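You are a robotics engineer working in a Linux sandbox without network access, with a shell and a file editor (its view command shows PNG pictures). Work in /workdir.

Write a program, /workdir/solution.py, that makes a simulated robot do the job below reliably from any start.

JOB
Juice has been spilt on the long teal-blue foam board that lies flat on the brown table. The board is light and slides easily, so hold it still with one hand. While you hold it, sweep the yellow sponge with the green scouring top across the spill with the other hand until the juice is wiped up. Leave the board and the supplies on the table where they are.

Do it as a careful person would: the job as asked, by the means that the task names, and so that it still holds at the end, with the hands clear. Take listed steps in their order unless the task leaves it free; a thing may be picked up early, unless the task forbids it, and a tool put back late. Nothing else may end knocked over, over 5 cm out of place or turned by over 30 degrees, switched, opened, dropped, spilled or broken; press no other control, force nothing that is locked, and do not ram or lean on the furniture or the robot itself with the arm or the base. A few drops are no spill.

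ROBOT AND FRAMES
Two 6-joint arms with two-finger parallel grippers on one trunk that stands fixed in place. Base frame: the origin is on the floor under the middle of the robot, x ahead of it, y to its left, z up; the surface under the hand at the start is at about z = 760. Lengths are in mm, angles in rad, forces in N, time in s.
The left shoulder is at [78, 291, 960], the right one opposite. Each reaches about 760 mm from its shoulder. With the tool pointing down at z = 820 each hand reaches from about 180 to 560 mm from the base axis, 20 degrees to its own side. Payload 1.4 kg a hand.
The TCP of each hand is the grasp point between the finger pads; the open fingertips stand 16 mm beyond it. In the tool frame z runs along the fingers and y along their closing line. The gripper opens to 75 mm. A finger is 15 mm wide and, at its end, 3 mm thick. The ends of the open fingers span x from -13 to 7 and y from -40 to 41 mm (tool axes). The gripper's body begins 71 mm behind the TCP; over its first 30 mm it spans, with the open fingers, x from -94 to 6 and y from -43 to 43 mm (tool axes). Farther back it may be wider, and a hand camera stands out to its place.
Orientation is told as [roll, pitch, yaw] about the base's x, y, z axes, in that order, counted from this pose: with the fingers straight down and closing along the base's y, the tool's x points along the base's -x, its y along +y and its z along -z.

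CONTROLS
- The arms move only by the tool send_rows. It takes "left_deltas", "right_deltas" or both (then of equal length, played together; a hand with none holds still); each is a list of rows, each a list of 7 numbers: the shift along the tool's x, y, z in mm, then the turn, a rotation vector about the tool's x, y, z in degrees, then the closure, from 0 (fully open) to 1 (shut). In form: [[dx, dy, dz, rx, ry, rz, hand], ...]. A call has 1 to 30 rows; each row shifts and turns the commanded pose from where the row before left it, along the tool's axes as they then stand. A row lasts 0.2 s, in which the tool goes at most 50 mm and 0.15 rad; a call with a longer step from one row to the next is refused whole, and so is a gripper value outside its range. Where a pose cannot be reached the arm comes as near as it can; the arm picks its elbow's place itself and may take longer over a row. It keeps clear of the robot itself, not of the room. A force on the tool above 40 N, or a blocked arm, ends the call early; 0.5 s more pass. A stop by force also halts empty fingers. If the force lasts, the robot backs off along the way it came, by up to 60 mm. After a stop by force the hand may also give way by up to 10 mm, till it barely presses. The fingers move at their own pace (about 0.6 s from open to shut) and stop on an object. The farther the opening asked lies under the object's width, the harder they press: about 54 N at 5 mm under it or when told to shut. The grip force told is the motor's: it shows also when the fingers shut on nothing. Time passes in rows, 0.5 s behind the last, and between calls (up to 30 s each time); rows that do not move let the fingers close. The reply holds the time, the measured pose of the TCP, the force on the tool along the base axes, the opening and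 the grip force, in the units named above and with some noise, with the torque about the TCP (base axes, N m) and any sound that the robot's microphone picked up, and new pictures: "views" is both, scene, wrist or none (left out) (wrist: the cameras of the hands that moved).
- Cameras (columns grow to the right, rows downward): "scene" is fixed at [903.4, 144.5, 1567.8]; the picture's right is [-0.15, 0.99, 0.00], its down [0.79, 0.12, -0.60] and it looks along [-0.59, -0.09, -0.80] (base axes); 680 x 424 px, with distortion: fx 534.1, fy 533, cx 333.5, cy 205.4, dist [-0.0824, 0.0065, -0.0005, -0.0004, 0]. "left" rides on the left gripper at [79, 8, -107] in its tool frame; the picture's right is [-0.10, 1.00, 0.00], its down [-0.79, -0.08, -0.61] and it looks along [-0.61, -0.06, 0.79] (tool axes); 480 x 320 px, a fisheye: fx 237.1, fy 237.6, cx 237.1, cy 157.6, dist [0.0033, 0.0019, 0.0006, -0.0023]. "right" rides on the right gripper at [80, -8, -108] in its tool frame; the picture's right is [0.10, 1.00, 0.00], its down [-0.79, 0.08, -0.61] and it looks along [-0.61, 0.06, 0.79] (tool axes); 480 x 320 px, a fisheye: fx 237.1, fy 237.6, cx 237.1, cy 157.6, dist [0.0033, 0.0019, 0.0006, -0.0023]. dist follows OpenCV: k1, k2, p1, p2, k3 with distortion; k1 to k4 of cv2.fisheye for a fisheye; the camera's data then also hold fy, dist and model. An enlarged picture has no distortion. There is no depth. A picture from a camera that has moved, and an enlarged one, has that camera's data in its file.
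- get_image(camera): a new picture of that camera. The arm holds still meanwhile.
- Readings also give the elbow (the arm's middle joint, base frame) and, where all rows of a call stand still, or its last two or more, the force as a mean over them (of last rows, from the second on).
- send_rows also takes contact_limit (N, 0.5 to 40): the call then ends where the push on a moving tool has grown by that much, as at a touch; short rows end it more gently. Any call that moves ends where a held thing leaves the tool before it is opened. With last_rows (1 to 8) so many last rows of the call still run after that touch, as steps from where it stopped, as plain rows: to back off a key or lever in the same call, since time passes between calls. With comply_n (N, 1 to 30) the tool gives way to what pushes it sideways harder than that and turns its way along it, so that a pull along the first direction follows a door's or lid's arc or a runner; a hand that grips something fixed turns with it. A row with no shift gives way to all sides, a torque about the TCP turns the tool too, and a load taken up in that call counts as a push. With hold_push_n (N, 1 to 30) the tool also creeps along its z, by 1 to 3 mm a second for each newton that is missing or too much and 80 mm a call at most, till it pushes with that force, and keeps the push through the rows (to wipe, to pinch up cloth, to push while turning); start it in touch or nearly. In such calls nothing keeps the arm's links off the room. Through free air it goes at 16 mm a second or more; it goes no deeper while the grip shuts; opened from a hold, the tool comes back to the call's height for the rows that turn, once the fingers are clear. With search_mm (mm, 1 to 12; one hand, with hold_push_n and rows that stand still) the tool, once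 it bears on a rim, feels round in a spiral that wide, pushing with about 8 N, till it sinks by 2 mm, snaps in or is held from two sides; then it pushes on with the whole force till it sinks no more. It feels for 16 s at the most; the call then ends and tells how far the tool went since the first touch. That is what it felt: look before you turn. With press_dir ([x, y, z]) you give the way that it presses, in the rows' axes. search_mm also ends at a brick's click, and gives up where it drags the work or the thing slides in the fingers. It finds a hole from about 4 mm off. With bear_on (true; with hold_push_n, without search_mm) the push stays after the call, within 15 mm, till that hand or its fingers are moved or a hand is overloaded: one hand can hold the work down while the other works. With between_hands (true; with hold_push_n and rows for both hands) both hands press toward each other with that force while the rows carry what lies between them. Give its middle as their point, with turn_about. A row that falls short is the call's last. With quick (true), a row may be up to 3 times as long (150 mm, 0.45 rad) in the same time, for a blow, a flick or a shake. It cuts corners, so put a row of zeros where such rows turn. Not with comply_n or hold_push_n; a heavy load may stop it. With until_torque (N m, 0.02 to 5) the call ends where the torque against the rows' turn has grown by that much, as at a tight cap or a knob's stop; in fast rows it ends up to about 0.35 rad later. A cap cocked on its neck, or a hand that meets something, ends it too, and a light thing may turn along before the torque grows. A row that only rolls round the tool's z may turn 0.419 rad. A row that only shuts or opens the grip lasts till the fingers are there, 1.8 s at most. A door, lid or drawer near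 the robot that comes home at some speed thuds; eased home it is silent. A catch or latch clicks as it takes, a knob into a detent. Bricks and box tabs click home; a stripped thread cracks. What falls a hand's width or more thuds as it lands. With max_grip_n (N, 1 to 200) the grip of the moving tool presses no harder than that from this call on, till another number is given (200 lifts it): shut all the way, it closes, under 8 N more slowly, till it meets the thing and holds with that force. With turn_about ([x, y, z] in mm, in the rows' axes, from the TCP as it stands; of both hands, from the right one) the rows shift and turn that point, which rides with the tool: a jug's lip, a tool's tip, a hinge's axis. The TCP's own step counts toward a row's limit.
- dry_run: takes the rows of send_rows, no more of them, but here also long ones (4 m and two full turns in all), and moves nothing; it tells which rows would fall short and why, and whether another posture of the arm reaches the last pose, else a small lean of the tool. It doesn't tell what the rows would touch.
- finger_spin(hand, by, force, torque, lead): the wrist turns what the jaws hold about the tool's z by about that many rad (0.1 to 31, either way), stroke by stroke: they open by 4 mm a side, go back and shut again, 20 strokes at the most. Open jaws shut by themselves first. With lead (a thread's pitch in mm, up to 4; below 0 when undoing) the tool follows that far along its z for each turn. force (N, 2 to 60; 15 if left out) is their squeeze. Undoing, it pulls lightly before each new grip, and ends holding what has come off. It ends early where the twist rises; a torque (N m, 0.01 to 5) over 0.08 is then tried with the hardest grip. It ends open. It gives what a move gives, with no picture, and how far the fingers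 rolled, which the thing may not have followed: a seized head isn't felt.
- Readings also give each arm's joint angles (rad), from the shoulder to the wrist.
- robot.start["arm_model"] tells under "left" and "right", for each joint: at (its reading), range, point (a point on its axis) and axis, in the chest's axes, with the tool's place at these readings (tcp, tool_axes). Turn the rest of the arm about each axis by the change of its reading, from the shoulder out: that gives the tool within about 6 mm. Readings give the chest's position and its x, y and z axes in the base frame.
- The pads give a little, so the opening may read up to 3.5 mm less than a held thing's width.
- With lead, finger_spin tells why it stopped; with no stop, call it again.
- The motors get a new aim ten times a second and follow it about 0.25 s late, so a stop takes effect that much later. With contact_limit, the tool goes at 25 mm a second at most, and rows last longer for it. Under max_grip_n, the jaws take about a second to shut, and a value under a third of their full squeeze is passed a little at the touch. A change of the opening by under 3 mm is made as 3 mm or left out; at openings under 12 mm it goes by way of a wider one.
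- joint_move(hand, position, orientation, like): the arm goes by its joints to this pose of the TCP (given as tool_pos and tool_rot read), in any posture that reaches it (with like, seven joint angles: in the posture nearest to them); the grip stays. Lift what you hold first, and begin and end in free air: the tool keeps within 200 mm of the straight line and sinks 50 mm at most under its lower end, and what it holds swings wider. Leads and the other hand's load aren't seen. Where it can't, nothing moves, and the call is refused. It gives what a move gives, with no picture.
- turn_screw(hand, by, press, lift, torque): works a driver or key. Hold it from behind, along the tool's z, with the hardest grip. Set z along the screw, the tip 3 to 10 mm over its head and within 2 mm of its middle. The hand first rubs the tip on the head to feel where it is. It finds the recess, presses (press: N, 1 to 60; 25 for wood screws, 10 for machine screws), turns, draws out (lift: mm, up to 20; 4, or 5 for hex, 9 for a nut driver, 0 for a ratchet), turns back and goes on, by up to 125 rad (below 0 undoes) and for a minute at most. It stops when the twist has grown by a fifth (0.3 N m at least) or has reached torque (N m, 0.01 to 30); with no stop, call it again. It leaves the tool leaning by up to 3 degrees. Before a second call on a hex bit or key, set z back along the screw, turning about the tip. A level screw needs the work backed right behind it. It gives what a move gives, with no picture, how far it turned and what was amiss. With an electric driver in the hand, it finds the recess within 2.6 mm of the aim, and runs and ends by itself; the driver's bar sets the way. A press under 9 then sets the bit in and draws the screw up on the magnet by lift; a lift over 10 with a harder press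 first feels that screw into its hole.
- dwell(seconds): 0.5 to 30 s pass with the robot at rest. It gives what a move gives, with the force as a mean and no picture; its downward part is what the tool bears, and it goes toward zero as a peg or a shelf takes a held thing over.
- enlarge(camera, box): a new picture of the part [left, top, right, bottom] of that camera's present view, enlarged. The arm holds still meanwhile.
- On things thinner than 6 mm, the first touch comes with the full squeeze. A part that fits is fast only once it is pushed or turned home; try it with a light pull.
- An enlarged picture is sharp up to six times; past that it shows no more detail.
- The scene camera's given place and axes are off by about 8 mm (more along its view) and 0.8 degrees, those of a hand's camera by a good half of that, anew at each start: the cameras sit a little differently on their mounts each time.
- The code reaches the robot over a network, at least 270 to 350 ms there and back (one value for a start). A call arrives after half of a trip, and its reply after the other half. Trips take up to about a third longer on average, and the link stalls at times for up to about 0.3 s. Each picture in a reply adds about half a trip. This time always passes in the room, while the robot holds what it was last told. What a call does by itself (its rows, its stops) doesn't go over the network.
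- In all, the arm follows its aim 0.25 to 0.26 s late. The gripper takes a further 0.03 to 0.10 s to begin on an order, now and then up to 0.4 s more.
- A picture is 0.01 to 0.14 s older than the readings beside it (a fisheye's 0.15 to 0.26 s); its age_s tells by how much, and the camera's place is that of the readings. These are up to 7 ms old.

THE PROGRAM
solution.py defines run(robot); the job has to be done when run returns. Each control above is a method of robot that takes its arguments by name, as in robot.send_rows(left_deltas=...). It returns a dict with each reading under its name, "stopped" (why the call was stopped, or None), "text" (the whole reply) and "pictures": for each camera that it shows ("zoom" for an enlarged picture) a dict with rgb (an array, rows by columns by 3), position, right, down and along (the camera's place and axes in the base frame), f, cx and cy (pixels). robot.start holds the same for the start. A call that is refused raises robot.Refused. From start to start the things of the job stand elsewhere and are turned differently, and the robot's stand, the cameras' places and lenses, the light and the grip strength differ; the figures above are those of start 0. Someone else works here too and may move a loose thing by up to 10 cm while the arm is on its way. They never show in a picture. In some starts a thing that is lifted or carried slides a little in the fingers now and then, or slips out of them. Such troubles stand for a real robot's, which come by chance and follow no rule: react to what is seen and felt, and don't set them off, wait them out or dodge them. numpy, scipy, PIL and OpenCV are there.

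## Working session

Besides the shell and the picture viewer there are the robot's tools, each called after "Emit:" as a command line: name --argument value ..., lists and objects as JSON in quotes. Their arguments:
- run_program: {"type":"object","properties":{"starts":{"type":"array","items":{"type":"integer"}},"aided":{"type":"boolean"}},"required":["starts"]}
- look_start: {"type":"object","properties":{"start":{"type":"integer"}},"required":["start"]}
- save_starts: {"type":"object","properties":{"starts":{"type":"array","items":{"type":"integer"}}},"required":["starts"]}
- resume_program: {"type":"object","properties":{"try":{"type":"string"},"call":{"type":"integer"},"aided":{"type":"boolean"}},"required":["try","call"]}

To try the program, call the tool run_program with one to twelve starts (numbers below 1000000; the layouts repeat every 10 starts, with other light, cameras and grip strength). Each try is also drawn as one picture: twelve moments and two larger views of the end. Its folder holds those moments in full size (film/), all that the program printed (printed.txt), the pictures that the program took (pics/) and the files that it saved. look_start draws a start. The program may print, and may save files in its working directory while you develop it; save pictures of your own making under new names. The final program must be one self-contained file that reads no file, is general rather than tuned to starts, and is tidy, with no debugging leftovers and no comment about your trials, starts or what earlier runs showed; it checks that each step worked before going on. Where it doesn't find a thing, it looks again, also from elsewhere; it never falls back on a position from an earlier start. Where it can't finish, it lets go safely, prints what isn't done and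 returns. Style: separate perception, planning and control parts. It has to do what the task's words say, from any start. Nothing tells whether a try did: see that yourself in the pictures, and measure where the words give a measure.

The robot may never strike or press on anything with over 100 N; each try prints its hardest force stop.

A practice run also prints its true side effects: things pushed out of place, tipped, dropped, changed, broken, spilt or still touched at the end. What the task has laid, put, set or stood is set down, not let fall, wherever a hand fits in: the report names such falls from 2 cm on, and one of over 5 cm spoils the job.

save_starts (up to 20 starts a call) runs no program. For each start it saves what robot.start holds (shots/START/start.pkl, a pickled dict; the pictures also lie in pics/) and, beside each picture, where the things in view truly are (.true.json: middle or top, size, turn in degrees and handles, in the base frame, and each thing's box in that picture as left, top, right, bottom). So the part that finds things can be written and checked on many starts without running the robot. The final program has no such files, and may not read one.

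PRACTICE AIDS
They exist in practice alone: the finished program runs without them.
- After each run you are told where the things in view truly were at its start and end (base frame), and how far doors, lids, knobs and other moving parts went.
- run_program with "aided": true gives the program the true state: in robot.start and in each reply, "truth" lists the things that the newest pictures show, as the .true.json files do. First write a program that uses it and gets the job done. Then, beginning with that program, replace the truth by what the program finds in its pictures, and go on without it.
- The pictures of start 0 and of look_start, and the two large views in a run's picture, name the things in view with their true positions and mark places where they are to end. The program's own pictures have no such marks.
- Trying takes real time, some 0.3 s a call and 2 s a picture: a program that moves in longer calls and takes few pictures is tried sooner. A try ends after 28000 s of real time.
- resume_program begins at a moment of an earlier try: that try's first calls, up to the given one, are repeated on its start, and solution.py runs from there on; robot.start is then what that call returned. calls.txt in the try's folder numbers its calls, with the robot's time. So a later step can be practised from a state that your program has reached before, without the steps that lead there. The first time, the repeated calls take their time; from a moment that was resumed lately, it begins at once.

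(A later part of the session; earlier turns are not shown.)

```bash
cd /workdir; ls; ls my; wc -l my/main.py; cat my/main.py
```

```text
my
pics
runs
shots
solution.py
start0
a.png
c1.py
c10.py
c11.py
c12.py
c13.py
c14.py
c2.py
c3.py
c4.py
c5.py
c6.py
c7.py
c8.py
c9.py
cam.py
dev.py
e1.py
e2.py
e3.py
fake.py
ft.py
kin.py
lib0.py
main.py
main_v0.py
main_v1.py
mk.sh
rep.py
scenes0.png
scenes10.png
sheet.py
tab.py
wr.png
1005 my/main.py
"""Wipe a juice spill off a foam board: one hand holds the board down, the other works the sponge.

Lengths are in mm. A pose is [x, y, z, heading, tilt, roll], its angles in degrees: the
heading turns the hand about the vertical, the tilt points the fingers forward along the
heading, and the roll leans the hand sideways about the heading.
"""

from dataclasses import dataclass, replace

import cv2
import numpy as np
from scipy.optimize import least_squares
from scipy.spatial.transform import Rotation

TABLE_Z = 760.0
BOARD_Z = TABLE_Z + 5.0
BOARD_SIZE = np.array([600.0, 220.0])
SPONGE_SIZE = np.array([93.0, 63.0])
SPONGE_HEIGHT = 32.0
SPONGE_CORNER = 8.0     # radius
SCOURER_THICKNESS = 6.0
FINGERTIPS = np.array([[x, y, 16.0] for x in (-13.0, 7.0) for y in (-39.0, 39.0)])
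FINGERS_DOWN = np.diag([-1.0, 1.0, -1.0])
OPEN, SHUT = 0.0, 1.0


class Mishap(Exception):
    """A step did not work; it may be tried again."""


class GiveUp(Exception):
    """The job cannot be finished."""


# ----------------------------------------------------------------------------- geometry

def direction(heading):
    return np.array([np.cos(np.radians(heading)), np.sin(np.radians(heading))])


def heading_of(vector):
    return np.degrees(np.arctan2(vector[1], vector[0]))


def half_turn(angle):
    """The same line's direction, between -90 and 90 degrees."""
    return (angle + 90.0) % 180.0 - 90.0


def turn_matrix(rotation_vector):
    return Rotation.from_rotvec(rotation_vector).as_matrix()


def tool_axes(poses):
    """The tool's x, y and z axes, as columns, for one pose or many."""
    angles = np.asarray(poses, float)[..., [3, 5, 4]] * [1, 1, -1]
    return Rotation.from_euler("ZXY", angles, degrees=True).as_matrix() @ FINGERS_DOWN


def make_pose(place, z, heading, tilt, roll=0.0):
    return np.array([place[0], place[1], z, heading, tilt, roll], float)


def raised(pose, by):
    return pose + [0, 0, by, 0, 0, 0]


def backed_off(pose, by):
    """The pose drawn back along the fingers."""
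    return np.r_[pose[:3] - by * tool_axes(pose)[:, 2], pose[3:]]


def tip_drop(pose):
    """How far the lowest fingertip lies under the TCP."""
    return -(FINGERTIPS @ tool_axes(pose)[2]).min()


def interpolate(start, end, step, turn=6.0):
    """Evenly spaced poses after start, up to and including end."""
    change = end - start
    count = int(np.ceil(max(1.0, np.linalg.norm(change[:3]) / step, np.linalg.norm(change[3:]) / turn)))
    return start + np.outer(np.arange(1, count + 1) / count, change)


@dataclass
class Patch:
    """A level rectangle; its heading runs along the first of its two sizes."""
    centre: np.ndarray
    heading: float
    size: np.ndarray

    @classmethod
    def around(cls, points):
        centre, size, angle = cv2.minAreaRect(np.asarray(points, np.float32))
        if size[0] < size[1]:
            size, angle = size[::-1], angle + 90.0
        return cls(np.array(centre), half_turn(angle), np.array(size))

    @property
    def axes(self):
        return np.array([direction(self.heading), direction(self.heading + 90.0)])

    def to_local(self, points):
        return (points - self.centre) @ self.axes.T

    def to_world(self, local):
        return self.centre + np.asarray(local) @ self.axes

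    def outside(self, points):
        """How far points lie outside the rectangle; negative inside."""
        return (np.abs(self.to_local(points)) - self.size / 2).max(axis=-1)

    def facing(self, heading):
        """The same rectangle, its heading given as the one of the two that is nearer to this one."""
        return replace(self, heading=heading + half_turn(self.heading - heading))

    def matches(self, other, distance, angle):
        return (np.linalg.norm(self.centre - other.centre) < distance
                and abs(half_turn(self.heading - other.heading)) < angle)


@dataclass
class Sponge(Patch):
    """The sponge's green top, at the height that it was seen at."""
    top: float = TABLE_Z + SPONGE_HEIGHT


class Kinematics:
    """Forward and inverse kinematics of one arm, for many postures at once."""

    ELBOW, WRIST_PITCH, WRIST_YAW = 2, 3, 4

    def __init__(self, model, chest):
        self.moving = [i for i, axis in enumerate(model["axis"]) if any(axis)]
        self.rest = np.array(model["at"])[self.moving]
        self.limits = np.array(model["range"])[self.moving].T
        self.points = np.array(model["point"])[self.moving] + chest
        self.spindles = np.array(model["axis"])[self.moving]
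        self.spindles /= np.linalg.norm(self.spindles, axis=1, keepdims=True)
        self.tcp = np.array(model["tcp"]) + chest
        self.axes = Rotation.from_matrix(np.transpose(model["tool_axes"])).as_matrix()

    def forward(self, joints):
        """The TCP, the tool's axes, and each joint's place and axis."""
        joints = np.atleast_2d(joints)
        turn = np.tile(np.eye(3), (len(joints), 1, 1))
        shift = np.zeros((len(joints), 3))
        points, spindles = [], []
        for point, spindle, angle in zip(self.points, self.spindles, (joints - self.rest).T):
            points.append(turn @ point + shift)
            spindles.append(turn @ spindle)
            turn = turn @ turn_matrix(np.outer(angle, spindle))
            shift = points[-1] - turn @ point
        return turn @ self.tcp + shift, turn @ self.axes, np.stack(points, 1), np.stack(spindles, 1)

    def inverse(self, poses):
        """Joint angles nearest to the poses, and whether each pose is reached with room to spare."""
        poses = np.atleast_2d(poses)
        goal_axes = tool_axes(poses)
        joints = np.tile([0.4, 0.6, 1.5, 0.6, 1.57, 0.0], (len(poses), 1))
        lever = 200.0
        for _ in range(40):
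            tcp, axes, points, spindles = self.forward(joints)
            twist = Rotation.from_matrix(goal_axes @ axes.transpose(0, 2, 1)).as_rotvec()
            error = np.hstack([poses[:, :3] - tcp, lever * twist])
            if np.abs(error).max() < 0.1:
                break
            jacobian = np.concatenate([np.cross(spindles, tcp[:, None] - points), lever * spindles], axis=2)
            normal = jacobian @ jacobian.transpose(0, 2, 1) + 50.0 * np.eye(6)
            step = np.linalg.solve(normal, jacobian @ error[..., None])[..., 0]
            step /= np.maximum(1.0, np.abs(step).max(axis=1, keepdims=True) / 0.4)
            joints = np.clip(joints + step, *self.limits)
        room = np.minimum(joints - self.limits[0], self.limits[1] - joints)
        return joints, (np.abs(error).max(axis=1) < 1.0) & (room.min(axis=1) > 0.1) & (room[:, self.ELBOW] > 0.5)


# --------------------------------------------------------------------------- perception

class Calibration:
    """How a camera, and the arm that carries it, differ from their readings."""

    def __init__(self, kinematics=None):
        self.kinematics = kinematics
        degree = np.radians(1.0)
        if kinematics is None:
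            self.spread = np.r_[[6.0] * 3, [0.6 * degree] * 3]
        else:
            self.spread = np.r_[[3.0] * 3, [0.4 * degree] * 3, np.array([0.8, 0.8, 1.2, 1.5, 1.5, 2.2]) * degree]
        self.values = np.zeros(len(self.spread))  # camera shift, camera turn, joint offsets

    @property
    def joint_offsets(self):
        return self.values[6:]


class View:
    """A picture with the model of the camera that took it."""

    def __init__(self, picture, calibration, joints=None):
        self.colours = cv2.GaussianBlur(picture["rgb"].astype(np.float32), (0, 0), 0.8) + 1.0
        self.calibration, self.joints = calibration, joints
        self.origin = np.array(picture["position"], float)
        self.axes = np.column_stack([picture["right"], picture["down"], picture["along"]])
        self.focal = np.array([picture["f"], picture.get("fy", picture["f"])])
        self.middle = np.array([picture["cx"], picture["cy"]])
        self.fisheye = picture.get("model") == "fisheye"
        dist = list(picture.get("dist", [0.0, 0.0]))
        self.lens = (dist if self.fisheye else dist[:2])[::-1] + [1.0]

    def camera(self):
        """The camera's calibrated place and axes."""
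        values = self.calibration.values
        origin, axes = self.origin + self.axes @ values[:3], self.axes @ turn_matrix(values[3:6])
        if self.joints is None:
            return origin, axes
        tcp, tool, _, _ = self.calibration.kinematics.forward([self.joints, self.joints + values[6:]])
        turn = tool[1] @ tool[0].T
        return tcp[1] + turn @ (origin - tcp[0]), turn @ axes

    def rays(self, pixels):
        """Unit sight lines through the pixels, in the camera's axes."""
        flat = (np.asarray(pixels, float) - self.middle) / self.focal
        seen = np.linalg.norm(flat, axis=1) + 1e-9
        ideal = seen
        for _ in range(6):
            ideal = seen / np.polyval(self.lens, ideal ** 2)
        angle = ideal if self.fisheye else np.arctan(ideal)
        return np.column_stack([flat * (np.sin(angle) / seen)[:, None], np.cos(angle)])

    def cast(self, rays, z):
        """Where the sight lines meet a level plane, and how many mm a pixel spans there."""
        origin, axes = self.camera()
        lines = rays @ axes.T
        steepness = np.maximum(-lines[:, 2], 0.02)
        reach = (origin[2] - z) / steepness
        return origin[:2] + lines[:, :2] * reach[:, None], reach / (self.focal[0] * np.sqrt(steepness))

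    def pixels_of(self, local):
        """The pixels of points given in the camera's axes."""
        radius = np.linalg.norm(local[..., :2], axis=-1) + 1e-9
        angle = np.minimum(np.arctan2(radius, local[..., 2]), 1.3)
        ideal = angle if self.fisheye else np.minimum(np.tan(angle), 1.5)
        scale = ideal * np.polyval(self.lens, ideal ** 2) / radius
        return local[..., :2] * scale[..., None] * self.focal + self.middle

    def plan_view(self, grid, z):
        """The colours seen at a grid of places on a level plane; black where out of sight."""
        origin, axes = self.camera()
        points = np.concatenate([grid, np.full(grid.shape[:-1] + (1,), z)], axis=-1)
        pixels = self.pixels_of((points - origin) @ axes).astype(np.float32)
        return cv2.remap(self.colours, pixels, None, cv2.INTER_LINEAR, borderValue=(1, 1, 1))


def channels(colours):
    return np.moveaxis(colours, -1, 0)


def is_teal(colours):
    red, green, blue = channels(colours)
    return (red < 0.55 * blue) & (green > 0.65 * blue) & (green < 1.1 * blue) & (blue > 70)


def is_green(colours):
    red, green, blue = channels(colours)
    return (green > 1.12 * red) & (green > 1.12 * blue) & (green > np.maximum(red, blue) + 4)


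def is_yellow(colours):
    red, green, blue = channels(colours)
    return (green > 0.72 * red) & (red > 0.7 * green) & (blue < 0.65 * green) & (green > 20)


def is_juice(colours):
    red, green, blue = channels(colours)
    return (red > 0.9 * blue) & (green < 0.88 * red) & (blue > 0.4 * red) & (red > 90)


def is_table(colours):
    red, green, blue = channels(colours)
    return ((red > 1.08 * green) & (red < 2.0 * green) & (red > 30)
            & (green > 0.95 * blue) & (green < 1.65 * blue))


def opened(mask, size):
    disc = cv2.getStructuringElement(cv2.MORPH_ELLIPSE, (size, size))
    return cv2.morphologyEx(mask.astype(np.uint8), cv2.MORPH_OPEN, disc) > 0


def grown(mask, size):
    return cv2.dilate(mask.astype(np.uint8), cv2.getStructuringElement(cv2.MORPH_ELLIPSE, (size, size))) > 0


def blobs(mask, least):
    """The mask's connected parts with at least so many pixels, the largest first."""
    count, labels, stats, _ = cv2.connectedComponentsWithStats(mask.astype(np.uint8), connectivity=4)
    areas = stats[:, cv2.CC_STAT_AREA]
    return [labels == i for i in sorted(range(1, count), key=lambda i: -areas[i]) if areas[i] >= least]


def outline(mask):
    contours, _ = cv2.findContours(mask.astype(np.uint8), cv2.RETR_EXTERNAL, cv2.CHAIN_APPROX_NONE)
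    return max(contours, key=len)[:, 0]


def damped(misses, tolerance):
    """Residuals for a fit in which misses far beyond the tolerance count for little."""
    return 0.5 * np.sign(misses) * np.sqrt(np.log1p((misses / tolerance) ** 2))


def surface_z(board, place):
    return BOARD_Z if board.outside(place) < 0 else TABLE_Z


def within_reach(places):
    return (places[..., 0] > 130) & (places[..., 0] < 800) & (np.abs(places[..., 1]) < 680)


def board_edges(view):
    """Sight lines to the outline of the board, or None where it is not in the picture."""
    red, green, blue = channels(view.colours)
    tealness = (green + blue) / 2 - red
    for blob in blobs(opened(is_teal(view.colours), 3), 2500):
        places, _ = view.cast(view.rays(outline(blob)), BOARD_Z)
        if within_reach(places).mean() < 0.8:
            continue
        level = tealness / np.median(tealness[blob])
        pixels = outline(blobs(grown(blob, 5) & (level > 0.5), 1)[0])
        pixels = pixels[((pixels > 3) & (pixels < np.array(level.shape[::-1]) - 4)).all(axis=1)]
        at = pixels[:, 1], pixels[:, 0]
        slope = np.column_stack([g[at] for g in np.gradient(level)[::-1]])
        sharpness = (slope ** 2).sum(axis=1) + 1e-9
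        exact = pixels + np.clip(slope * ((0.5 - level[at]) / sharpness)[:, None], -1.5, 1.5)
        exact = exact[sharpness > 0.1 ** 2]
        if len(exact) > 100:
            return view.rays(exact[::max(1, len(exact) // 120)])
    return None


def fingertip_shift(view):
    """How far the camera sits to the side of its given place, by the open fingertips against the board."""
    tcp, tool, _, _ = view.calibration.kinematics.forward(view.joints)
    tips = (tcp[0] + np.array([[5.0, -38.0, 14.5], [5.0, 38.0, 14.5]]) @ tool[0].T - view.origin) @ view.axes
    misses = []
    for column, row in view.pixels_of(tips):
        left, top = int(column) - 22, int(row) - 22
        window = view.colours[top:top + 45, left:left + 45]
        teal = is_teal(window)
        if teal[:6].mean() < 0.95:
            return None
        fingers = blobs(window[..., 2] < 0.55 * np.median(window[teal][:, 2]), 40)
        if not fingers or not fingers[0][-1].any():
            return None
        rows, columns = np.nonzero(fingers[0])
        misses.append(left + columns[rows <= rows.min() + 2].mean() - column)
    if abs(misses[0] - misses[1]) > 10:
        return None
    return -np.mean(misses) / view.focal[0] * np.linalg.norm(tips, axis=1).mean()


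def find_board(views):
    """Fit the board's rectangle to its edges in all views, and with it the cameras' calibrations."""
    edges = [(view, rays) for view in views if (rays := board_edges(view)) is not None]
    if not edges:
< truncated lines 406-733 >
...eply):
        for arm in self.arms.values():
            arm.read(reply)
        return self.views_in(reply)

    def picture(self, camera):
        return self.views_in(self.robot.get_image(camera=camera))[camera]

    def play(self, moves, views=None, **options):
        """Play each arm's rows together and return the views taken at the end."""
        length = max(map(len, moves.values())) + (2 if views else 0)
        moves = {arm: rows + arm.rows_still(length - len(rows)) for arm, rows in moves.items()}
        seen = {}
        for first in range(0, length, self.MAX_ROWS):
            call = {f"{arm.name}_deltas": rows[first:first + self.MAX_ROWS] for arm, rows in moves.items()}
            if views and first + self.MAX_ROWS >= length:
                call["views"] = views
            try:
                reply = self.robot.send_rows(**call, **options)
                seen, trouble = self.take_in(reply), reply["stopped"]
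            except self.robot.Refused as refusal:
                seen, trouble = {}, f"a move was refused: {refusal}"
            if trouble:
                for arm in moves:
                    arm.anchor()
                raise Mishap(trouble)
        return seen

    def attempt(self, moves):
        """Play rows that get a hand clear; a stop is told but ends nothing else."""
        try:
            self.play(moves)
        except Mishap as mishap:
            print(f"While getting clear: {mishap}")


class Job:
    """The steps of the job, each checked before the next."""

    HOLD_FORCE = 15.0
    GRIP_FORCE = 14.0
    ATTEMPTS = 8

    def __init__(self, robot):
        self.body = Body(robot)
        self.start_views = list(self.body.views_in(robot.start).values())
        self.wiper, self.holder = self.body.arms["right"], self.body.arms["left"]
        self.board = self.hold = self.ground = self.plan = None
        self.board_views, self.table_views = [], []
        self.spill = None         # the juice that is still to be wiped
        self.spot = None          # where the juice was last seen
        self.sponge = None        # where the sponge was last seen or held
        self.home = None          # where the sponge was first taken from
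        self.sponge_out = False
        self.height_error = 0.0   # how much higher the wiping hand reads than it is

    def do(self):
        for _ in range(self.ATTEMPTS):
            try:
                if self.spot is None:
                    self.survey()
                if self.spill is not None:
                    self.hold_board()
                    self.take_sponge()
                    self.wipe()
                if self.sponge_out:
                    self.take_sponge()
                    self.return_sponge()
                self.inspect()
                if self.spill is None:
                    return
            except Mishap as mishap:
                print(f"Trying again: {mishap}")
                self.recover()
        raise GiveUp("the sponge is not back in its place" if self.sponge_out and self.spill is None
                     else "the juice is not seen to be wiped up")

    # Looking

    def survey(self):
        """Find the board and the spill, and bring each hand over its part of the board."""
        self.lift_hands(BOARD_Z + 100)
        views = self.start_views
        board = find_board(views)
        for place in ([290.0, 0.0], [340.0, 120.0], [340.0, -120.0]):
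            if board is not None:
                break
            moves = {arm: arm.rows_through([make_pose(np.add(place, [0, arm.side * 150]), TABLE_Z + 290, 0, 0)])
                     for arm in self.body.arms.values()}
            views = list(self.body.play(moves, views="both").values())
            board = find_board(views)
        if board is None:
            raise GiveUp("the board was not found, so nothing is wiped")
        self.board = board
        sightings = [find_sponge(view, board) for view in views]
        self.sponge = max(sightings, key=lambda item: (item[1], item[0] is not None))[0]
        spill = find_spill([view for view in views if view.joints is not None], board)
        if spill is not None and self.wiper.side * board.to_local(spill.centre)[0] < 0:
            self.wiper, self.holder = self.holder, self.wiper
        guesses = [Patch(board.to_world([self.wiper.side * along * board.size[0], 0]), board.heading, np.zeros(2))
                   for along in (0.1, 0.35, -0.15)]
        for guess in guesses if spill is None else [spill] + guesses:
            over = raised(hold_pose(self.board, guess, self.holder.side), 90)
            look = board_look_pose(self.wiper.kinematics, guess.centre)
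            moves = {self.holder: self.holder.rows_through([over]),
                     self.wiper: self.wiper.rows_still(2) + self.wiper.rows_through([look])}
            self.study_board(self.body.play(moves, views="both"))
            if self.spill is not None:
                return
        raise GiveUp("no juice was found on the board, so nothing is wiped")

    def study_board(self, views):
        """Take the board's place and the spill from new views."""
        board = find_board(list(views.values()))
        if board is None:
            raise Mishap("the board cannot be made out")
        self.board, self.board_views = board, list(views.values())
        self.table_views = [views[self.wiper.name]]
        self.spill = find_spill(self.table_views, board)
        self.spot = self.spill or self.spot
        for arm in self.body.arms.values():
            arm.anchor()

    def check_board(self):
        """Make sure that the spill, and so the board, is still where it was seen; if not, survey anew."""
        view = self.body.picture(self.wiper.name)
        spill = find_spill([view], self.board)
        if spill is None or not spill.matches(self.spill, 15, 90):
            self.spot = self.spill = None
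            self.start_views = [view, self.body.picture("scene")]
            raise Mishap("the board has been moved")

    def inspect(self):
        """Look at the wiped part of the board again."""
        arm = self.wiper
        pose = board_look_pose(arm.kinematics, self.spot.centre)
        way = [gateway(self.ground, raised(arm.pose, 40), pose), pose]
        self.study_board(self.body.play({arm: arm.rows_through(way)}, views="both"))

    def look_for_sponge(self):
        """Find the sponge from above, where it was last seen or else across the table, and map what stands round it."""
        arm = self.wiper
        places = [np.array([x, arm.side * y]) for x, y in ((520.0, 120.0), (480.0, 260.0), (400.0, 0.0), (560.0, -30.0))]
        if self.sponge is not None:
            places.insert(0, self.sponge.centre)
        for _ in range(7):
            if not places:
                break
            pose = table_look_pose(places.pop(0), arm.side)
            view = self.body.play({arm: arm.rows_through([pose])}, views="wrist")[arm.name]
            self.table_views.append(view)
            if self.home is None:
                self.board = find_board(self.board_views + [view]) or self.board
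                arm.anchor()
            sponge, whole = find_sponge(view, self.board)
            if whole:
                self.sponge = sponge if self.sponge is None else sponge.facing(self.sponge.heading)
                self.ground = Ground(self.table_views, self.board, self.hold)
                return
            if sponge is not None:
                places.insert(0, sponge.centre)
        raise GiveUp("the sponge was not found")

    # Holding the board

    def board_is_held(self):
        """Whether the holding hand presses on the board, well inside its edges and clear of the strokes."""
        tips = self.holder.measured()
        along = self.holder.side * (self.board.to_local(tips[:2]) - self.board.to_local(self.spot.centre))[0]
        return (self.holder.pressing and abs(tips[2] - self.hold[2]) < 18
                and self.board.outside(tips[:2]) < -45 and along > self.spot.size[0] / 2 + 165)

    def hold_board(self):
        """Press the board to the table with the open fingertips, and keep the push."""
        arm = self.holder
        for _ in range(4):
            if self.hold is not None and self.board_is_held():
                return
            self.hold = hold_pose(self.board, self.spot, arm.side)
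            arm.anchor()
            self.body.play({arm: arm.rows_up_to(self.hold[2] + 40) + arm.rows_through([raised(self.hold, 25)], 20)
                            + arm.rows_through([raised(self.hold, -4)], 6)})
            self.body.play({arm: arm.rows_still(8)}, hold_push_n=self.HOLD_FORCE, bear_on=True)
            if not self.sponge_out:
                self.check_board()
        raise GiveUp("the board could not be held, so it is not wiped")

    # The sponge

    def sponge_is_held(self):
        return self.wiper.closure == SHUT and 10 < self.wiper.gap < SPONGE_SIZE[1] + 3

    def check_grip(self):
        if not self.sponge_is_held():
            raise Mishap("the sponge is not in the fingers")

    def take_sponge(self):
        """Close in on the sponge, look again from right over it, and grip it."""
        if self.sponge_is_held():
            return
        arm = self.wiper
        self.look_for_sponge()
        strokes = None if self.spill is None else stroke_places(self.spill, self.board, arm.side)
        plan = plan_trip(arm.kinematics, self.ground, self.board, self.sponge, self.home, strokes)
        if plan is None:
            raise GiveUp("the sponge lies where it cannot be gripped for the job")
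        rows = arm.rows_through([gateway(self.ground, raised(backed_off(plan.take, HOVER), 50), arm.pose)])
        for _ in range(4):
            rows += arm.rows_through([backed_off(plan.take, HOVER)], 22)
            seen, whole = find_sponge(self.body.play({arm: rows}, views="wrist")[arm.name], self.board)
            before = self.sponge
            self.sponge = before if seen is None else seen.facing(before.heading)
            if not whole or not self.sponge.matches(before, 35, 20):
                raise Mishap("the sponge is no longer where it was seen")
            plan.take = plan.take + np.r_[self.sponge.centre - before.centre, 0, self.sponge.heading - before.heading, 0, 0]
            rows = []
            if self.sponge.matches(before, 12, 8):
                break
        self.close_on(plan.take)
        if self.home is None:
            self.home, plan.leave = self.sponge, plan.take
        self.plan, self.sponge_out = plan, True

    def close_on(self, pose):
        """Feel for the surface with the fingertips astride the sponge, rise a little, and grip."""
        arm = self.wiper
        level = np.r_[pose[:5], 0.0]
        touch = raised(pose, tip_drop(pose) - tip_drop(level) - TIP_CLEARANCE)
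        self.body.play({arm: arm.rows_through([backed_off(pose, 45)], 15) + arm.rows_through([pose], 10)
                        + arm.rows_through([raised(touch, -12)], 6)})
        error = arm.measured()[2] - touch[2]
        if error > 13:
            raise Mishap("a finger came down on top of the sponge")
        self.height_error = error
        self.body.play({arm: arm.rows_through([raised(pose, error)], 10) + arm.rows_still(1)})
        self.body.play({arm: arm.rows_still(3, SHUT)}, max_grip_n=self.GRIP_FORCE)
        self.check_grip()

    def carry(self, goal):
        """Rows that take the sponge low over the table to just over the goal."""
        arm = self.wiper
        above = raised(goal, CARRY_LIFT)
        lifted = np.r_[arm.pose[:2], above[2], arm.pose[3:]]
        tight, roomy = sorted((lifted, above), key=self.ground.room_at)
        return arm.rows_through([lifted], 12) + arm.rows_through([gateway(self.ground, tight, roomy), above], 25)

    def wipe(self):
        """Carry the sponge to the board and sweep it to and fro across the spill."""
        arm = self.wiper
        places = stroke_places(self.spill, self.board, arm.side)
        stance = make_pose(places[0], 0.0, self.plan.wipe_heading, self.plan.take[4])
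        rest = BOARD_Z + tip_drop(stance) + TIP_CLEARANCE + self.height_error
        strokes = [np.r_[place, rest - PRESS_DEPTH, stance[3:]] for place in places]
        self.body.play({arm: self.carry(raised(stance, rest - 5))})
        self.check_grip()
        self.hold_board()
        self.body.play({arm: arm.rows_through(strokes[:1], 10) + arm.rows_through(strokes[1:], 12)})
        self.check_grip()
        if not self.holder.pressing:
            raise Mishap("the hold on the board was lost")
        self.spill = None

    def return_sponge(self):
        """Set the sponge down where it lay, let go, and see that it is there."""
        arm = self.wiper
        down = raised(self.plan.leave, self.height_error)
        self.body.play({arm: self.carry(down) + arm.rows_through([raised(down, -5)], 7)})
        self.check_grip()
        rows = arm.rows_still(5, OPEN) + arm.rows_through([backed_off(down, HOVER)], 15)
        seen, whole = find_sponge(self.body.play({arm: rows}, views="wrist")[arm.name], self.board)
        self.sponge = self.home if seen is None else seen.facing(self.home.heading)
        if not (whole and self.sponge.matches(self.home, 25, 15)):
            raise Mishap("the sponge does not lie in its place")
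        self.sponge_out = False

    # Getting clear

    def recover(self):
        """Unless it still holds the sponge, open the wiping hand and draw it out into the open."""
        arm = self.wiper
        arm.anchor()
        if self.sponge_is_held() or self.ground is None:
            return
        if arm.closure == SHUT and self.sponge_out:
            flip = self.plan.take[3] - self.sponge.heading
            self.sponge = Patch(arm.pose[:2], arm.pose[3] - flip, SPONGE_SIZE)
        self.table_views = self.table_views[:1]
        up = backed_off(arm.pose, HOVER if arm.pose[2] < TABLE_Z + 70 else 0.0)
        way = [up, gateway(self.ground, raised(up, 50), self.board.centre)]
        self.body.attempt({arm: arm.rows_still(4, OPEN) + arm.rows_through(way, 20)})

    def clear_hands(self):
        """Set down what is still held, and lift both hands off the work."""
        arm = self.wiper
        if self.sponge_is_held():
            arm.anchor()
            down = np.r_[arm.pose[:2], self.plan.take[2] + self.height_error - 5, arm.pose[3:]]
            self.body.attempt({arm: arm.rows_through([down], 7)})
            self.body.attempt({arm: arm.rows_still(5, OPEN)})
        self.lift_hands(BOARD_Z + 140)

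    def lift_hands(self, z):
        for arm in self.body.arms.values():
            arm.anchor()
        self.body.attempt({arm: arm.rows_up_to(z) for arm in self.body.arms.values()})


def run(robot):
    job = Job(robot)
    try:
        job.do()
        print("The juice is wiped up and the sponge is back in its place.")
    except GiveUp as reason:
        print(f"Not done: {reason}.")
    job.clear_hands()
```

```bash
cd /workdir; cat my/fake.py; cat my/dev.py; cat my/mk.sh; cat my/rep.py; cat my/ft.py
```

```text
"""A rough offline stand-in for the robot: kinematics, play in the joints, boxes, ray-cast pictures."""
import pickle, copy, numpy as np, cv2, sys
from scipy.spatial.transform import Rotation as Rot
import main as M
from cam import truth
BOTTLE1={0:(615,35),1:(565,85)}
def room(s):
    import json
    things=[t for c in ('scene','left','right') for t in json.load(open(f'/workdir/shots/{s}/pics/000_{c}.true.json'))['things']]
    for t in things:
        if t['name']=='tall brown box': return np.array(t['centre'][:2])-[540,-420]
        if t['name']=='paper plate pack': return np.array(t['centre'][:2])-[350,-495]
        if t['name']=='dish soap bottle' and abs(t['yaw']-68)<.5: return np.array(t['centre'][:2])-[615,85]
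    return room((s+10)%20)
OBST=[((615,85),68,(96,53,258),(60,70,150)),((650,205),70,(96,53,258),(60,70,150)),((625,305),62,(96,53,258),(60,70,150)),((695,375),65,(96,53,258),(60,70,150)),
 ((540,-420),80,(165,170,303),(120,75,35)),((350,-495),0,(160,160,270),(170,170,170)),((760,45),84,(220,85,115),(200,200,200)),((732,-192),87,(200,60,140),(200,200,200)),
 ((730,-305),-8,(200,10,165),(200,200,200)),((635,555),70,(240,240,240),(110,140,190))]
def finger_mask(n):
    m=np.zeros((320,480),np.uint8)
    o=0 if n=='right' else 0
    cv2.fillPoly(m,[np.array([[180,125],[170,235],[300,240],[298,134],[385,238],[345,320],[125,320],[88,230]])],1)
    return m>0
class Refused(Exception): pass
class Fake:
    Refused=Refused
    def __init__(s,start,seed=0,move=None,slip=None,err=1.0,boardmove=None):
        rng=s.rng=np.random.default_rng(seed)
        st=s.st=pickle.load(open(f'/workdir/shots/{start}/start.pkl','rb')); T=truth(start)
        off=room(start); s.obst=[(M.Patch(np.array(c)+off,y,np.array(z[:2],float)),z[2],col) for c,y,z,col in OBST]
        s.near=200+off[0]
        B=T['teal foam board']; s.board=M.Patch(np.array(B['centre'][:2]),B['yaw'],np.array([600.,220]))
        S=T['sponge']; C=np.array(S['corners'])[:,:2]; e=max([C[1]-C[0],C[2]-C[1]],key=np.linalg.norm)
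        s.sponge=M.Patch(np.array(S['centre'][:2]),M.half_turn(M.heading_of(e)),np.array([90.,60])); s.home=copy.deepcopy(s.sponge)
        g=np.stack(np.meshgrid(np.arange(-40,40,2.),np.arange(-40,40,2.)),-1).reshape(-1,2)
        s.juice=g[(g[:,0]/33)**2+(g[:,1]/26)**2<1]+[-97,-54]; s.passes=np.zeros(len(s.juice))
        s.k={n:M.Kinematics(st['arm_model'][n],np.array(st['chest position'])) for n in ('left','right')}
        s.q={n:np.array(st[n+'_joint angles'])[s.k[n].moving] for n in s.k}
        s.dq={n:np.radians([.6,.6,1,1.3,1.3,2])*rng.normal(size=6)*err for n in s.k}
        s.cmd={n:[v[0] for v in s.k[n].forward(s.q[n])[:2]] for n in s.k}; s.free={n:s.q[n].copy() for n in s.k}
        s.gap={n:75. for n in s.k}; s.hold={n:None for n in s.k}; s.held=None; s.clock=0
        s.mount={}
        for n in s.k:
            p=st['pictures'][n]; t,a=s.cmd[n]; A=np.column_stack([p['right'],p['down'],p['along']])
            s.mount[n]=(a.T@(p['position']-t),a.T@A,rng.normal(size=3)*2.5*err,np.radians(.3)*rng.normal(size=3)*err)
        s.serr=(rng.normal(size=3)*5*err,np.radians(.5)*rng.normal(size=3)*err)
        s.move,s.slip,s.boardmove=move,slip,boardmove; s.minclear=(999,''); s.events=[]; s.npic=0; s.ncall=0; s.carried=0; s.contact=0; s.armgap=999
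        s.start=s.reply(['scene','left','right']); s.start['arm_model']=st['arm_model']
    def true(s,n):
        t,a,p,_=s.k[n].forward(s.q[n]+s.dq[n]); return t[0],a[0],p[0]
    def render(s,n):
        p=dict(s.st['pictures'][n]); s.npic+=1
        if n=='scene':
            A=np.column_stack([p['right'],p['down'],p['along']]); o=p['position']+A@s.serr[0]; A=A@M.turn_matrix(s.serr[1])
        else:
            mp,mA,dp,dr=s.mount[n]; t,a=[v[0] for v in s.k[n].forward(s.q[n])[:2]]; A=a@mA
            p.update(position=t+a@mp,right=A[:,0],down=A[:,1],along=A[:,2])
            t,a,_=s.true(n); A=a@mA; o=t+a@mp+A@dp; A=A@M.turn_matrix(dr)
        H,W=p['rgb'].shape[:2]; key=(n,H,W)
        if key not in s.__dict__.setdefault('rays',{}):
            s.rays[key]=M.View(p,None).rays(np.stack(np.meshgrid(np.arange(W),np.arange(H)),-1).reshape(-1,2))
        d=s.rays[key]@A.T; img=np.tile(np.array([45.,45,48]),(len(d),1)); best=np.full(len(d),1e9)
        t=(760-o[2])/np.minimum(d[:,2],-1e-6); P=o+d*t[:,None]; m=(P[:,0]>s.near)&(P[:,0]<950)&(abs(P[:,1])<900); img[m]=(85,58,52); best[m]=t[m]
        def box(pt,z0,z1,col):
            oo=np.r_[pt.to_local(o[:2]),o[2]]; dd=np.column_stack([d[:,:2]@pt.axes.T,d[:,2]])+1e-12
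            a=(np.r_[-pt.size/2,z0]-oo)/dd; b=(np.r_[pt.size/2,z1]-oo)/dd
            tn=np.minimum(a,b).max(1); tf=np.maximum(a,b).min(1); m=(tn<tf)&(tn>0)&(tn<best); img[m]=col; best[m]=tn[m]; return m
        m=box(s.board,760,765,(45,165,205))
        if (s.passes<1).any():
            l=s.board.to_local((o+d[m]*best[m,None])[:,:2]); G=np.zeros((302,112),bool); J=((s.juice[s.passes<1]+[301,111])/2).astype(int); G[J[:,0],J[:,1]]=1
            I=((l+[301,111])/2).astype(int); w=np.where(m)[0][G[I[:,0],I[:,1]]]; img[w]=(170,135,120)
        z=765 if s.board.outside(s.sponge.centre)<0 else 760
        box(s.sponge,z,z+24,(150,135,40)); box(s.sponge,z+24,z+32,(45,100,45))
        for pt,h,col in s.obst: box(pt,760,760+h,col)
        img=img.reshape(H,W,3)
        if n!='scene': img[finger_mask(n)]=(25,25,25)
        p['rgb']=np.clip(cv2.GaussianBlur(img,(0,0),.7)+s.rng.normal(size=img.shape)*2,0,255).astype(np.uint8); return p
    def reply(s,cams,stopped=None):
        r={'stopped':stopped,'clock':s.clock,'chest position':s.st['chest position'],'pictures':{c:s.render(c) for c in cams}}
        for n in s.k:
            r[n+'_joint angles']=list(np.insert(s.q[n],2,0)); r[n+'_finger_gap']=s.gap[n]; r[n+'_ft_force']=[0,0,0]; r[n+'_grip_force']=0
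            if s.hold[n]: r[n+'_still pressing with']=s.hold[n]
        return r
    def ik(s,n,t,a,q):
        for _ in range(30):
            T,A,P,S=[v[0] for v in s.k[n].forward(q)]
            e=np.r_[t-T,200*Rot.from_matrix(a@A.T).as_rotvec()]
            if abs(e).max()<.05: break
            J=np.hstack([np.cross(S,T-P),200*S]); q=np.clip(q+np.clip(np.linalg.solve(J@J.T+20*np.eye(6),J@e),-.3,.3),*s.k[n].limits)
        return q,abs(e).max()
    def step(s,n,row,push):
        t,a=s.cmd[n]; row=np.array(row,float)
        assert np.linalg.norm(row[:3])<=50 and np.radians(np.linalg.norm(row[3:6]))<=.15,row
        if abs(row[:6]).max()>0: s.hold[n]=None
        t=t+a@row[:3]; a=a@M.turn_matrix(np.radians(row[3:6]))
        if push: t=t+a[:,2]*8
        s.cmd[n]=[t,a]; q,e=s.ik(n,t,a,s.q[n])
        if e>2: s.events.append(f'short {e:.0f} {n} {t.round()}')
        F=M.Arm.FRICTION; s.q[n]=s.free[n]=np.clip(s.free[n],q-F,q+F)
        T,A,P=s.true(n); tips=T+M.FINGERTIPS*[1,s.gap[n]/75,1]@A.T
        surf=np.where(s.board.outside(tips[:,:2])<0,765.,760.)
        if not s.held: surf=np.where(s.sponge.outside(tips[:,:2])<0,790,surf)
        pen=(surf-tips[:,2]).max(); pressed=False
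        if n=='right' and s.held:
            low=(765 if s.board.outside(T[:2])<30 else 760)-(T[2]-s.held[2]); pressed=low>3; pen=max(pen,low-3)
        if pen>0:
            t0,a0=[v[0] for v in s.k[n].forward(s.q[n])[:2]]; s.q[n],_=s.ik(n,t0+[0,0,pen],a0,s.q[n]); T,A,P=s.true(n)
            if pen>45: s.events.append(f'deep {pen:.0f}')
        if push and pen>0: s.cmd[n][0]=t+[0,0,max(0,pen-20)]; s.hold[n]=push
        balls=np.vstack([T+M.HAND_BALLS[:,:3]@A.T,P[[3,4]],(P[2]+P[3])/2]); rad=np.r_[M.HAND_BALLS[:,3],45,45,45]
        s.__dict__.setdefault('balls',{})[n]=(balls,rad)
        if len(s.balls)==2:
            (b1,r1),(b2,r2)=s.balls.values(); s.armgap=min(s.armgap,(np.linalg.norm(b1[:,None]-b2,axis=2)-r1[:,None]-r2).min())
        for i,(pt,h,_) in enumerate(s.obst):
            dd=np.column_stack([np.abs(pt.to_local(balls[:,:2]))-pt.size/2,balls[:,2]-760-h]); c=np.linalg.norm(np.maximum(dd,0),axis=1)-rad
            if c.min()<s.minclear[0]: s.minclear=(round(c.min()),f'obst{i} ball{c.argmin()} {n} call{s.ncall}')
        if n!='right': 
            if s.boardmove is not None and T[2]<s.boardmove[0]: s.board.centre=s.board.centre+s.boardmove[1]; s.boardmove=None
            return
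        hd=M.heading_of(A[:,1])-90
        if s.move is not None and np.linalg.norm(T-np.r_[s.sponge.centre,776])<s.move[0]:
            s.sponge.centre=s.sponge.centre+s.move[1]; s.sponge.heading+=s.move[2]; s.home=copy.deepcopy(s.sponge); s.move=None; s.events.append('moved')
        if row[6]>.5 and s.gap[n]>70:
            l=s.sponge.to_local(T[:2])
            if abs(l[0])<40 and abs(l[1])<25 and T[2]<810:
                s.held=(M.Patch(T[:2],hd,0).to_local(s.sponge.centre),s.sponge.heading-hd,T[2]-(765 if s.board.outside(T[:2])<0 else 760)); s.gap[n]=36.; s.events.append(f'grip {l.round()} {M.half_turn(s.held[1]):.0f} z{s.held[2]:.0f}')
            else: s.gap[n]=0.; s.events.append('missed')
        if row[6]<.5:
            if s.held: s.events.append(f'release {T[2]-s.held[2]-760:.0f}')
            s.gap[n]=75.; s.held=None
        if s.held:
            s.sponge=M.Patch(M.Patch(T[:2],hd,0).to_world(s.held[0]),hd+s.held[1],s.sponge.size); s.carried+=1
            for i,(pt,h,_) in enumerate(s.obst):
                c=pt.outside(s.sponge.to_world(np.array([[1,1],[1,-1],[-1,1],[-1,-1],[0,1],[0,-1]])*s.sponge.size/2)).min()
                if c<s.minclear[0]: s.minclear=(round(c),f'obst{i} sponge call{s.ncall}')
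            inside=s.sponge.outside(s.board.to_world(s.juice))<-6
            if pressed and s.hold['left']: s.passes+=inside&~s.__dict__.get('was',np.zeros_like(inside)); s.was=inside; s.contact+=1
            if s.slip is not None and s.carried==s.slip:
                s.events.append(f'slip from {T[2]-s.held[2]-760:.0f}'); s.held=None; s.gap[n]=0.; return 'left the tool'
    def send_rows(s,left_deltas=None,right_deltas=None,views=None,hold_push_n=None,**kw):
        s.ncall+=1; rows={n:r for n,r in (('left',left_deltas),('right',right_deltas)) if r is not None}
        N={len(r) for r in rows.values()}; assert len(N)==1 and 1<=min(N)<=30,N
        stop=None
        for i in range(min(N)):
            for n,r in rows.items(): stop=s.step(n,r[i],hold_push_n) or stop
            s.clock+=.2
            if stop:
                for n in rows: s.cmd[n]=[v[0] for v in s.k[n].forward(s.q[n])[:2]]
                break
        s.clock+=1
        return s.reply({None:[],'wrist':list(rows),'both':['scene']+list(rows),'scene':['scene']}[views],stop)
    def get_image(s,camera): s.ncall+=1; s.clock+=.5; return {'pictures':s.reply([camera])['pictures']}
    def enlarge(s,camera,box): return {}
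    def dwell(s,seconds): s.ncall+=1; s.clock+=seconds+.4; return s.reply([])
    def summary(s):
        return f"t{s.clock:.0f} calls{s.ncall} pics{s.npic} passes{s.passes.min():.0f}/{s.passes.mean():.1f} back{np.linalg.norm(s.sponge.centre-s.home.centre):.0f}/{s.sponge.heading-s.home.heading:.0f} clear{s.minclear} arms{s.armgap:.0f} {s.events}"
if __name__=='__main__':
    for st in map(int,sys.argv[1:]):
        r=Fake(st,st); M.run(r); print(st,r.summary())


# ============================ development wrapper ============================
import pickle, traceback, sys, time as _time
np.set_printoptions(precision=1, suppress=True, linewidth=200)
_LOG = []
_T = open("trace.txt", "w")
def _p(*a):
    print(*a, file=_T); _T.flush()
class _Stop(BaseException):
    pass
class _Spy:
    def __init__(s, robot):
        s._r = robot; s.start = robot.start; s.Refused = robot.Refused; s.job = None; s.n = 0
        _LOG.append(("start", {}, robot.start, None))
    def __getattr__(s, name):
        f = getattr(s._r, name)
        def call(**kw):
            tag = "/".join(fr.name for fr in traceback.extract_stack()[:-1] if hasattr(Job, fr.name) and fr.name != "do")
            r = f(**kw); s.n += 1
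            st = None
            if s.job is not None:
                st = {n: (a.pose.copy(), a.calibration.values.copy(), a.command) for n, a in s.job.body.arms.items()}
            _LOG.append((tag, kw, r, st))
            if name == "send_rows":
                for n, a in s.job.body.arms.items():
                    if n + "_deltas" in kw:
                        j = a.joints; a.joints = np.array(r[f"{n}_joint angles"])[a.kinematics.moving]; m = a.measured(); a.joints = j
                        _p(f"{s.n:3d} {r['clock']:6.1f} {tag:28s} {n[0]} n{len(kw[n+'_deltas']):2d} goal{a.pose} meas{m} F{np.array(r[n+'_ft_force'])} gap {r[n+'_finger_gap']} gf {r[n+'_grip_force']} hold {r.get('left_still pressing with')} {r['stopped'] or ''}")
            return r
        return call
def _trace(name):
    f = globals()[name]
    def g(*a, **k):
        t = _time.process_time(); r = f(*a, **k)
        _p(f"      {name} ({_time.process_time()-t:.1f}s) -> {r}".replace("array", ""))
        return r
    globals()[name] = g
for _n in ("find_board", "find_spill", "find_sponge", "plan_trip", "gateway", "fingertip_shift"):
    _trace(_n)
def _zoom(spy, cam, view, P, w):
    o, ax = view.camera(); u, v = view.pixels_of((np.r_[P, BOARD_Z] - o) @ ax); H, W = view.colours.shape[:2]
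    spy.enlarge(camera=cam, box=[int(max(0, u - w)), int(max(0, v - w * .62)), int(min(W, u + w)), int(min(H, v + w * .62))])
STOP_AT = None
def run(robot):
    spy = _Spy(robot)
    job = spy.job = Job(spy)
    if STOP_AT:
        def stop(*a, **k): raise _Stop()
        setattr(job, STOP_AT, stop)
    try:
        try:
            job.do()
            print("The juice is wiped up and the sponge is back in its place.")
        except GiveUp as reason:
            print(f"Not done: {reason}.")
        if job.spot is not None:
            _zoom(spy, "right", job.table_views[0], job.spot.centre, 110)
            _zoom(spy, "scene", job.start_views[[v.joints is None for v in job.start_views].index(True)], job.spot.centre, 70)
        job.clear_hands()
    except _Stop:
        pass
    except Exception:
        traceback.print_exc(file=sys.stdout)
    pickle.dump(_LOG, open("log.pkl", "wb"))
#!/bin/bash
# usage: mk.sh [stop_at]
cd /workdir
cat my/main.py my/dev.py > solution.py
if [ -n "$1" ]; then sed -i "s/^STOP_AT = None/STOP_AT = \"$1\"/" solution.py; fi
python3 -c "import ast;ast.parse(open('solution.py').read())"
import pickle,numpy as np,cv2,sys
import main as M
np.set_printoptions(precision=1,suppress=True,linewidth=200)
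class R: pass
def load(run):
    L=pickle.load(open(f'/workdir/runs/{run}/log.pkl','rb')); r=R(); r.start=L[0][2]; return L,M.Body(r)
def view(L,body,i,cam='right',cal=None):
    tag,kw,r,st=L[i]; j=i
    while 'right_joint angles' not in L[j][2]: j-=1
    for n,a in body.arms.items():
        a.read(L[j][2])
        if st is not None: a.calibration.values=(st if cal is None else L[cal][3])[n][1].copy()
    return body.views_in(r)[cam]
def true(L,i,name):
    while True:
        for t in L[i][2].get('truth') or []:
            if t['name']==name:
                if name=='sponge':
                    C=np.array(t['corners'])[:,:2]; e=max([C[1]-C[0],C[2]-C[1]],key=np.linalg.norm)
                    return M.Patch(np.array(t['centre'][:2]),M.half_turn(M.heading_of(e)),M.SPONGE_SIZE)
                return M.Patch(np.array(t['centre'][:2]),t['yaw'],np.array(t['size'][:2]))
        i-=1
def proj(v,P):
    o,a=v.camera(); return v.pixels_of((np.asarray(P,float)-o)@a)
import sys,main as M,fake,numpy as np
np.set_printoptions(precision=1,suppress=True,linewidth=200)
def tr(name):
    f=getattr(M,name)
    def g(*a,**k):
        r=f(*a,**k); print('  ',name,str(r).replace('array','').replace('np.float64','')); return r
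    setattr(M,name,g)
for n in ('find_board','find_spill','find_sponge','plan_trip','gateway','table_look_pose'): tr(n)
st=int(sys.argv[1]); kw=eval('dict('+(sys.argv[2] if len(sys.argv)>2 else '')+')'); kw.setdefault('seed',st)
r=fake.Fake(st,**kw); print(r.sponge); M.run(r); print(r.summary())
```

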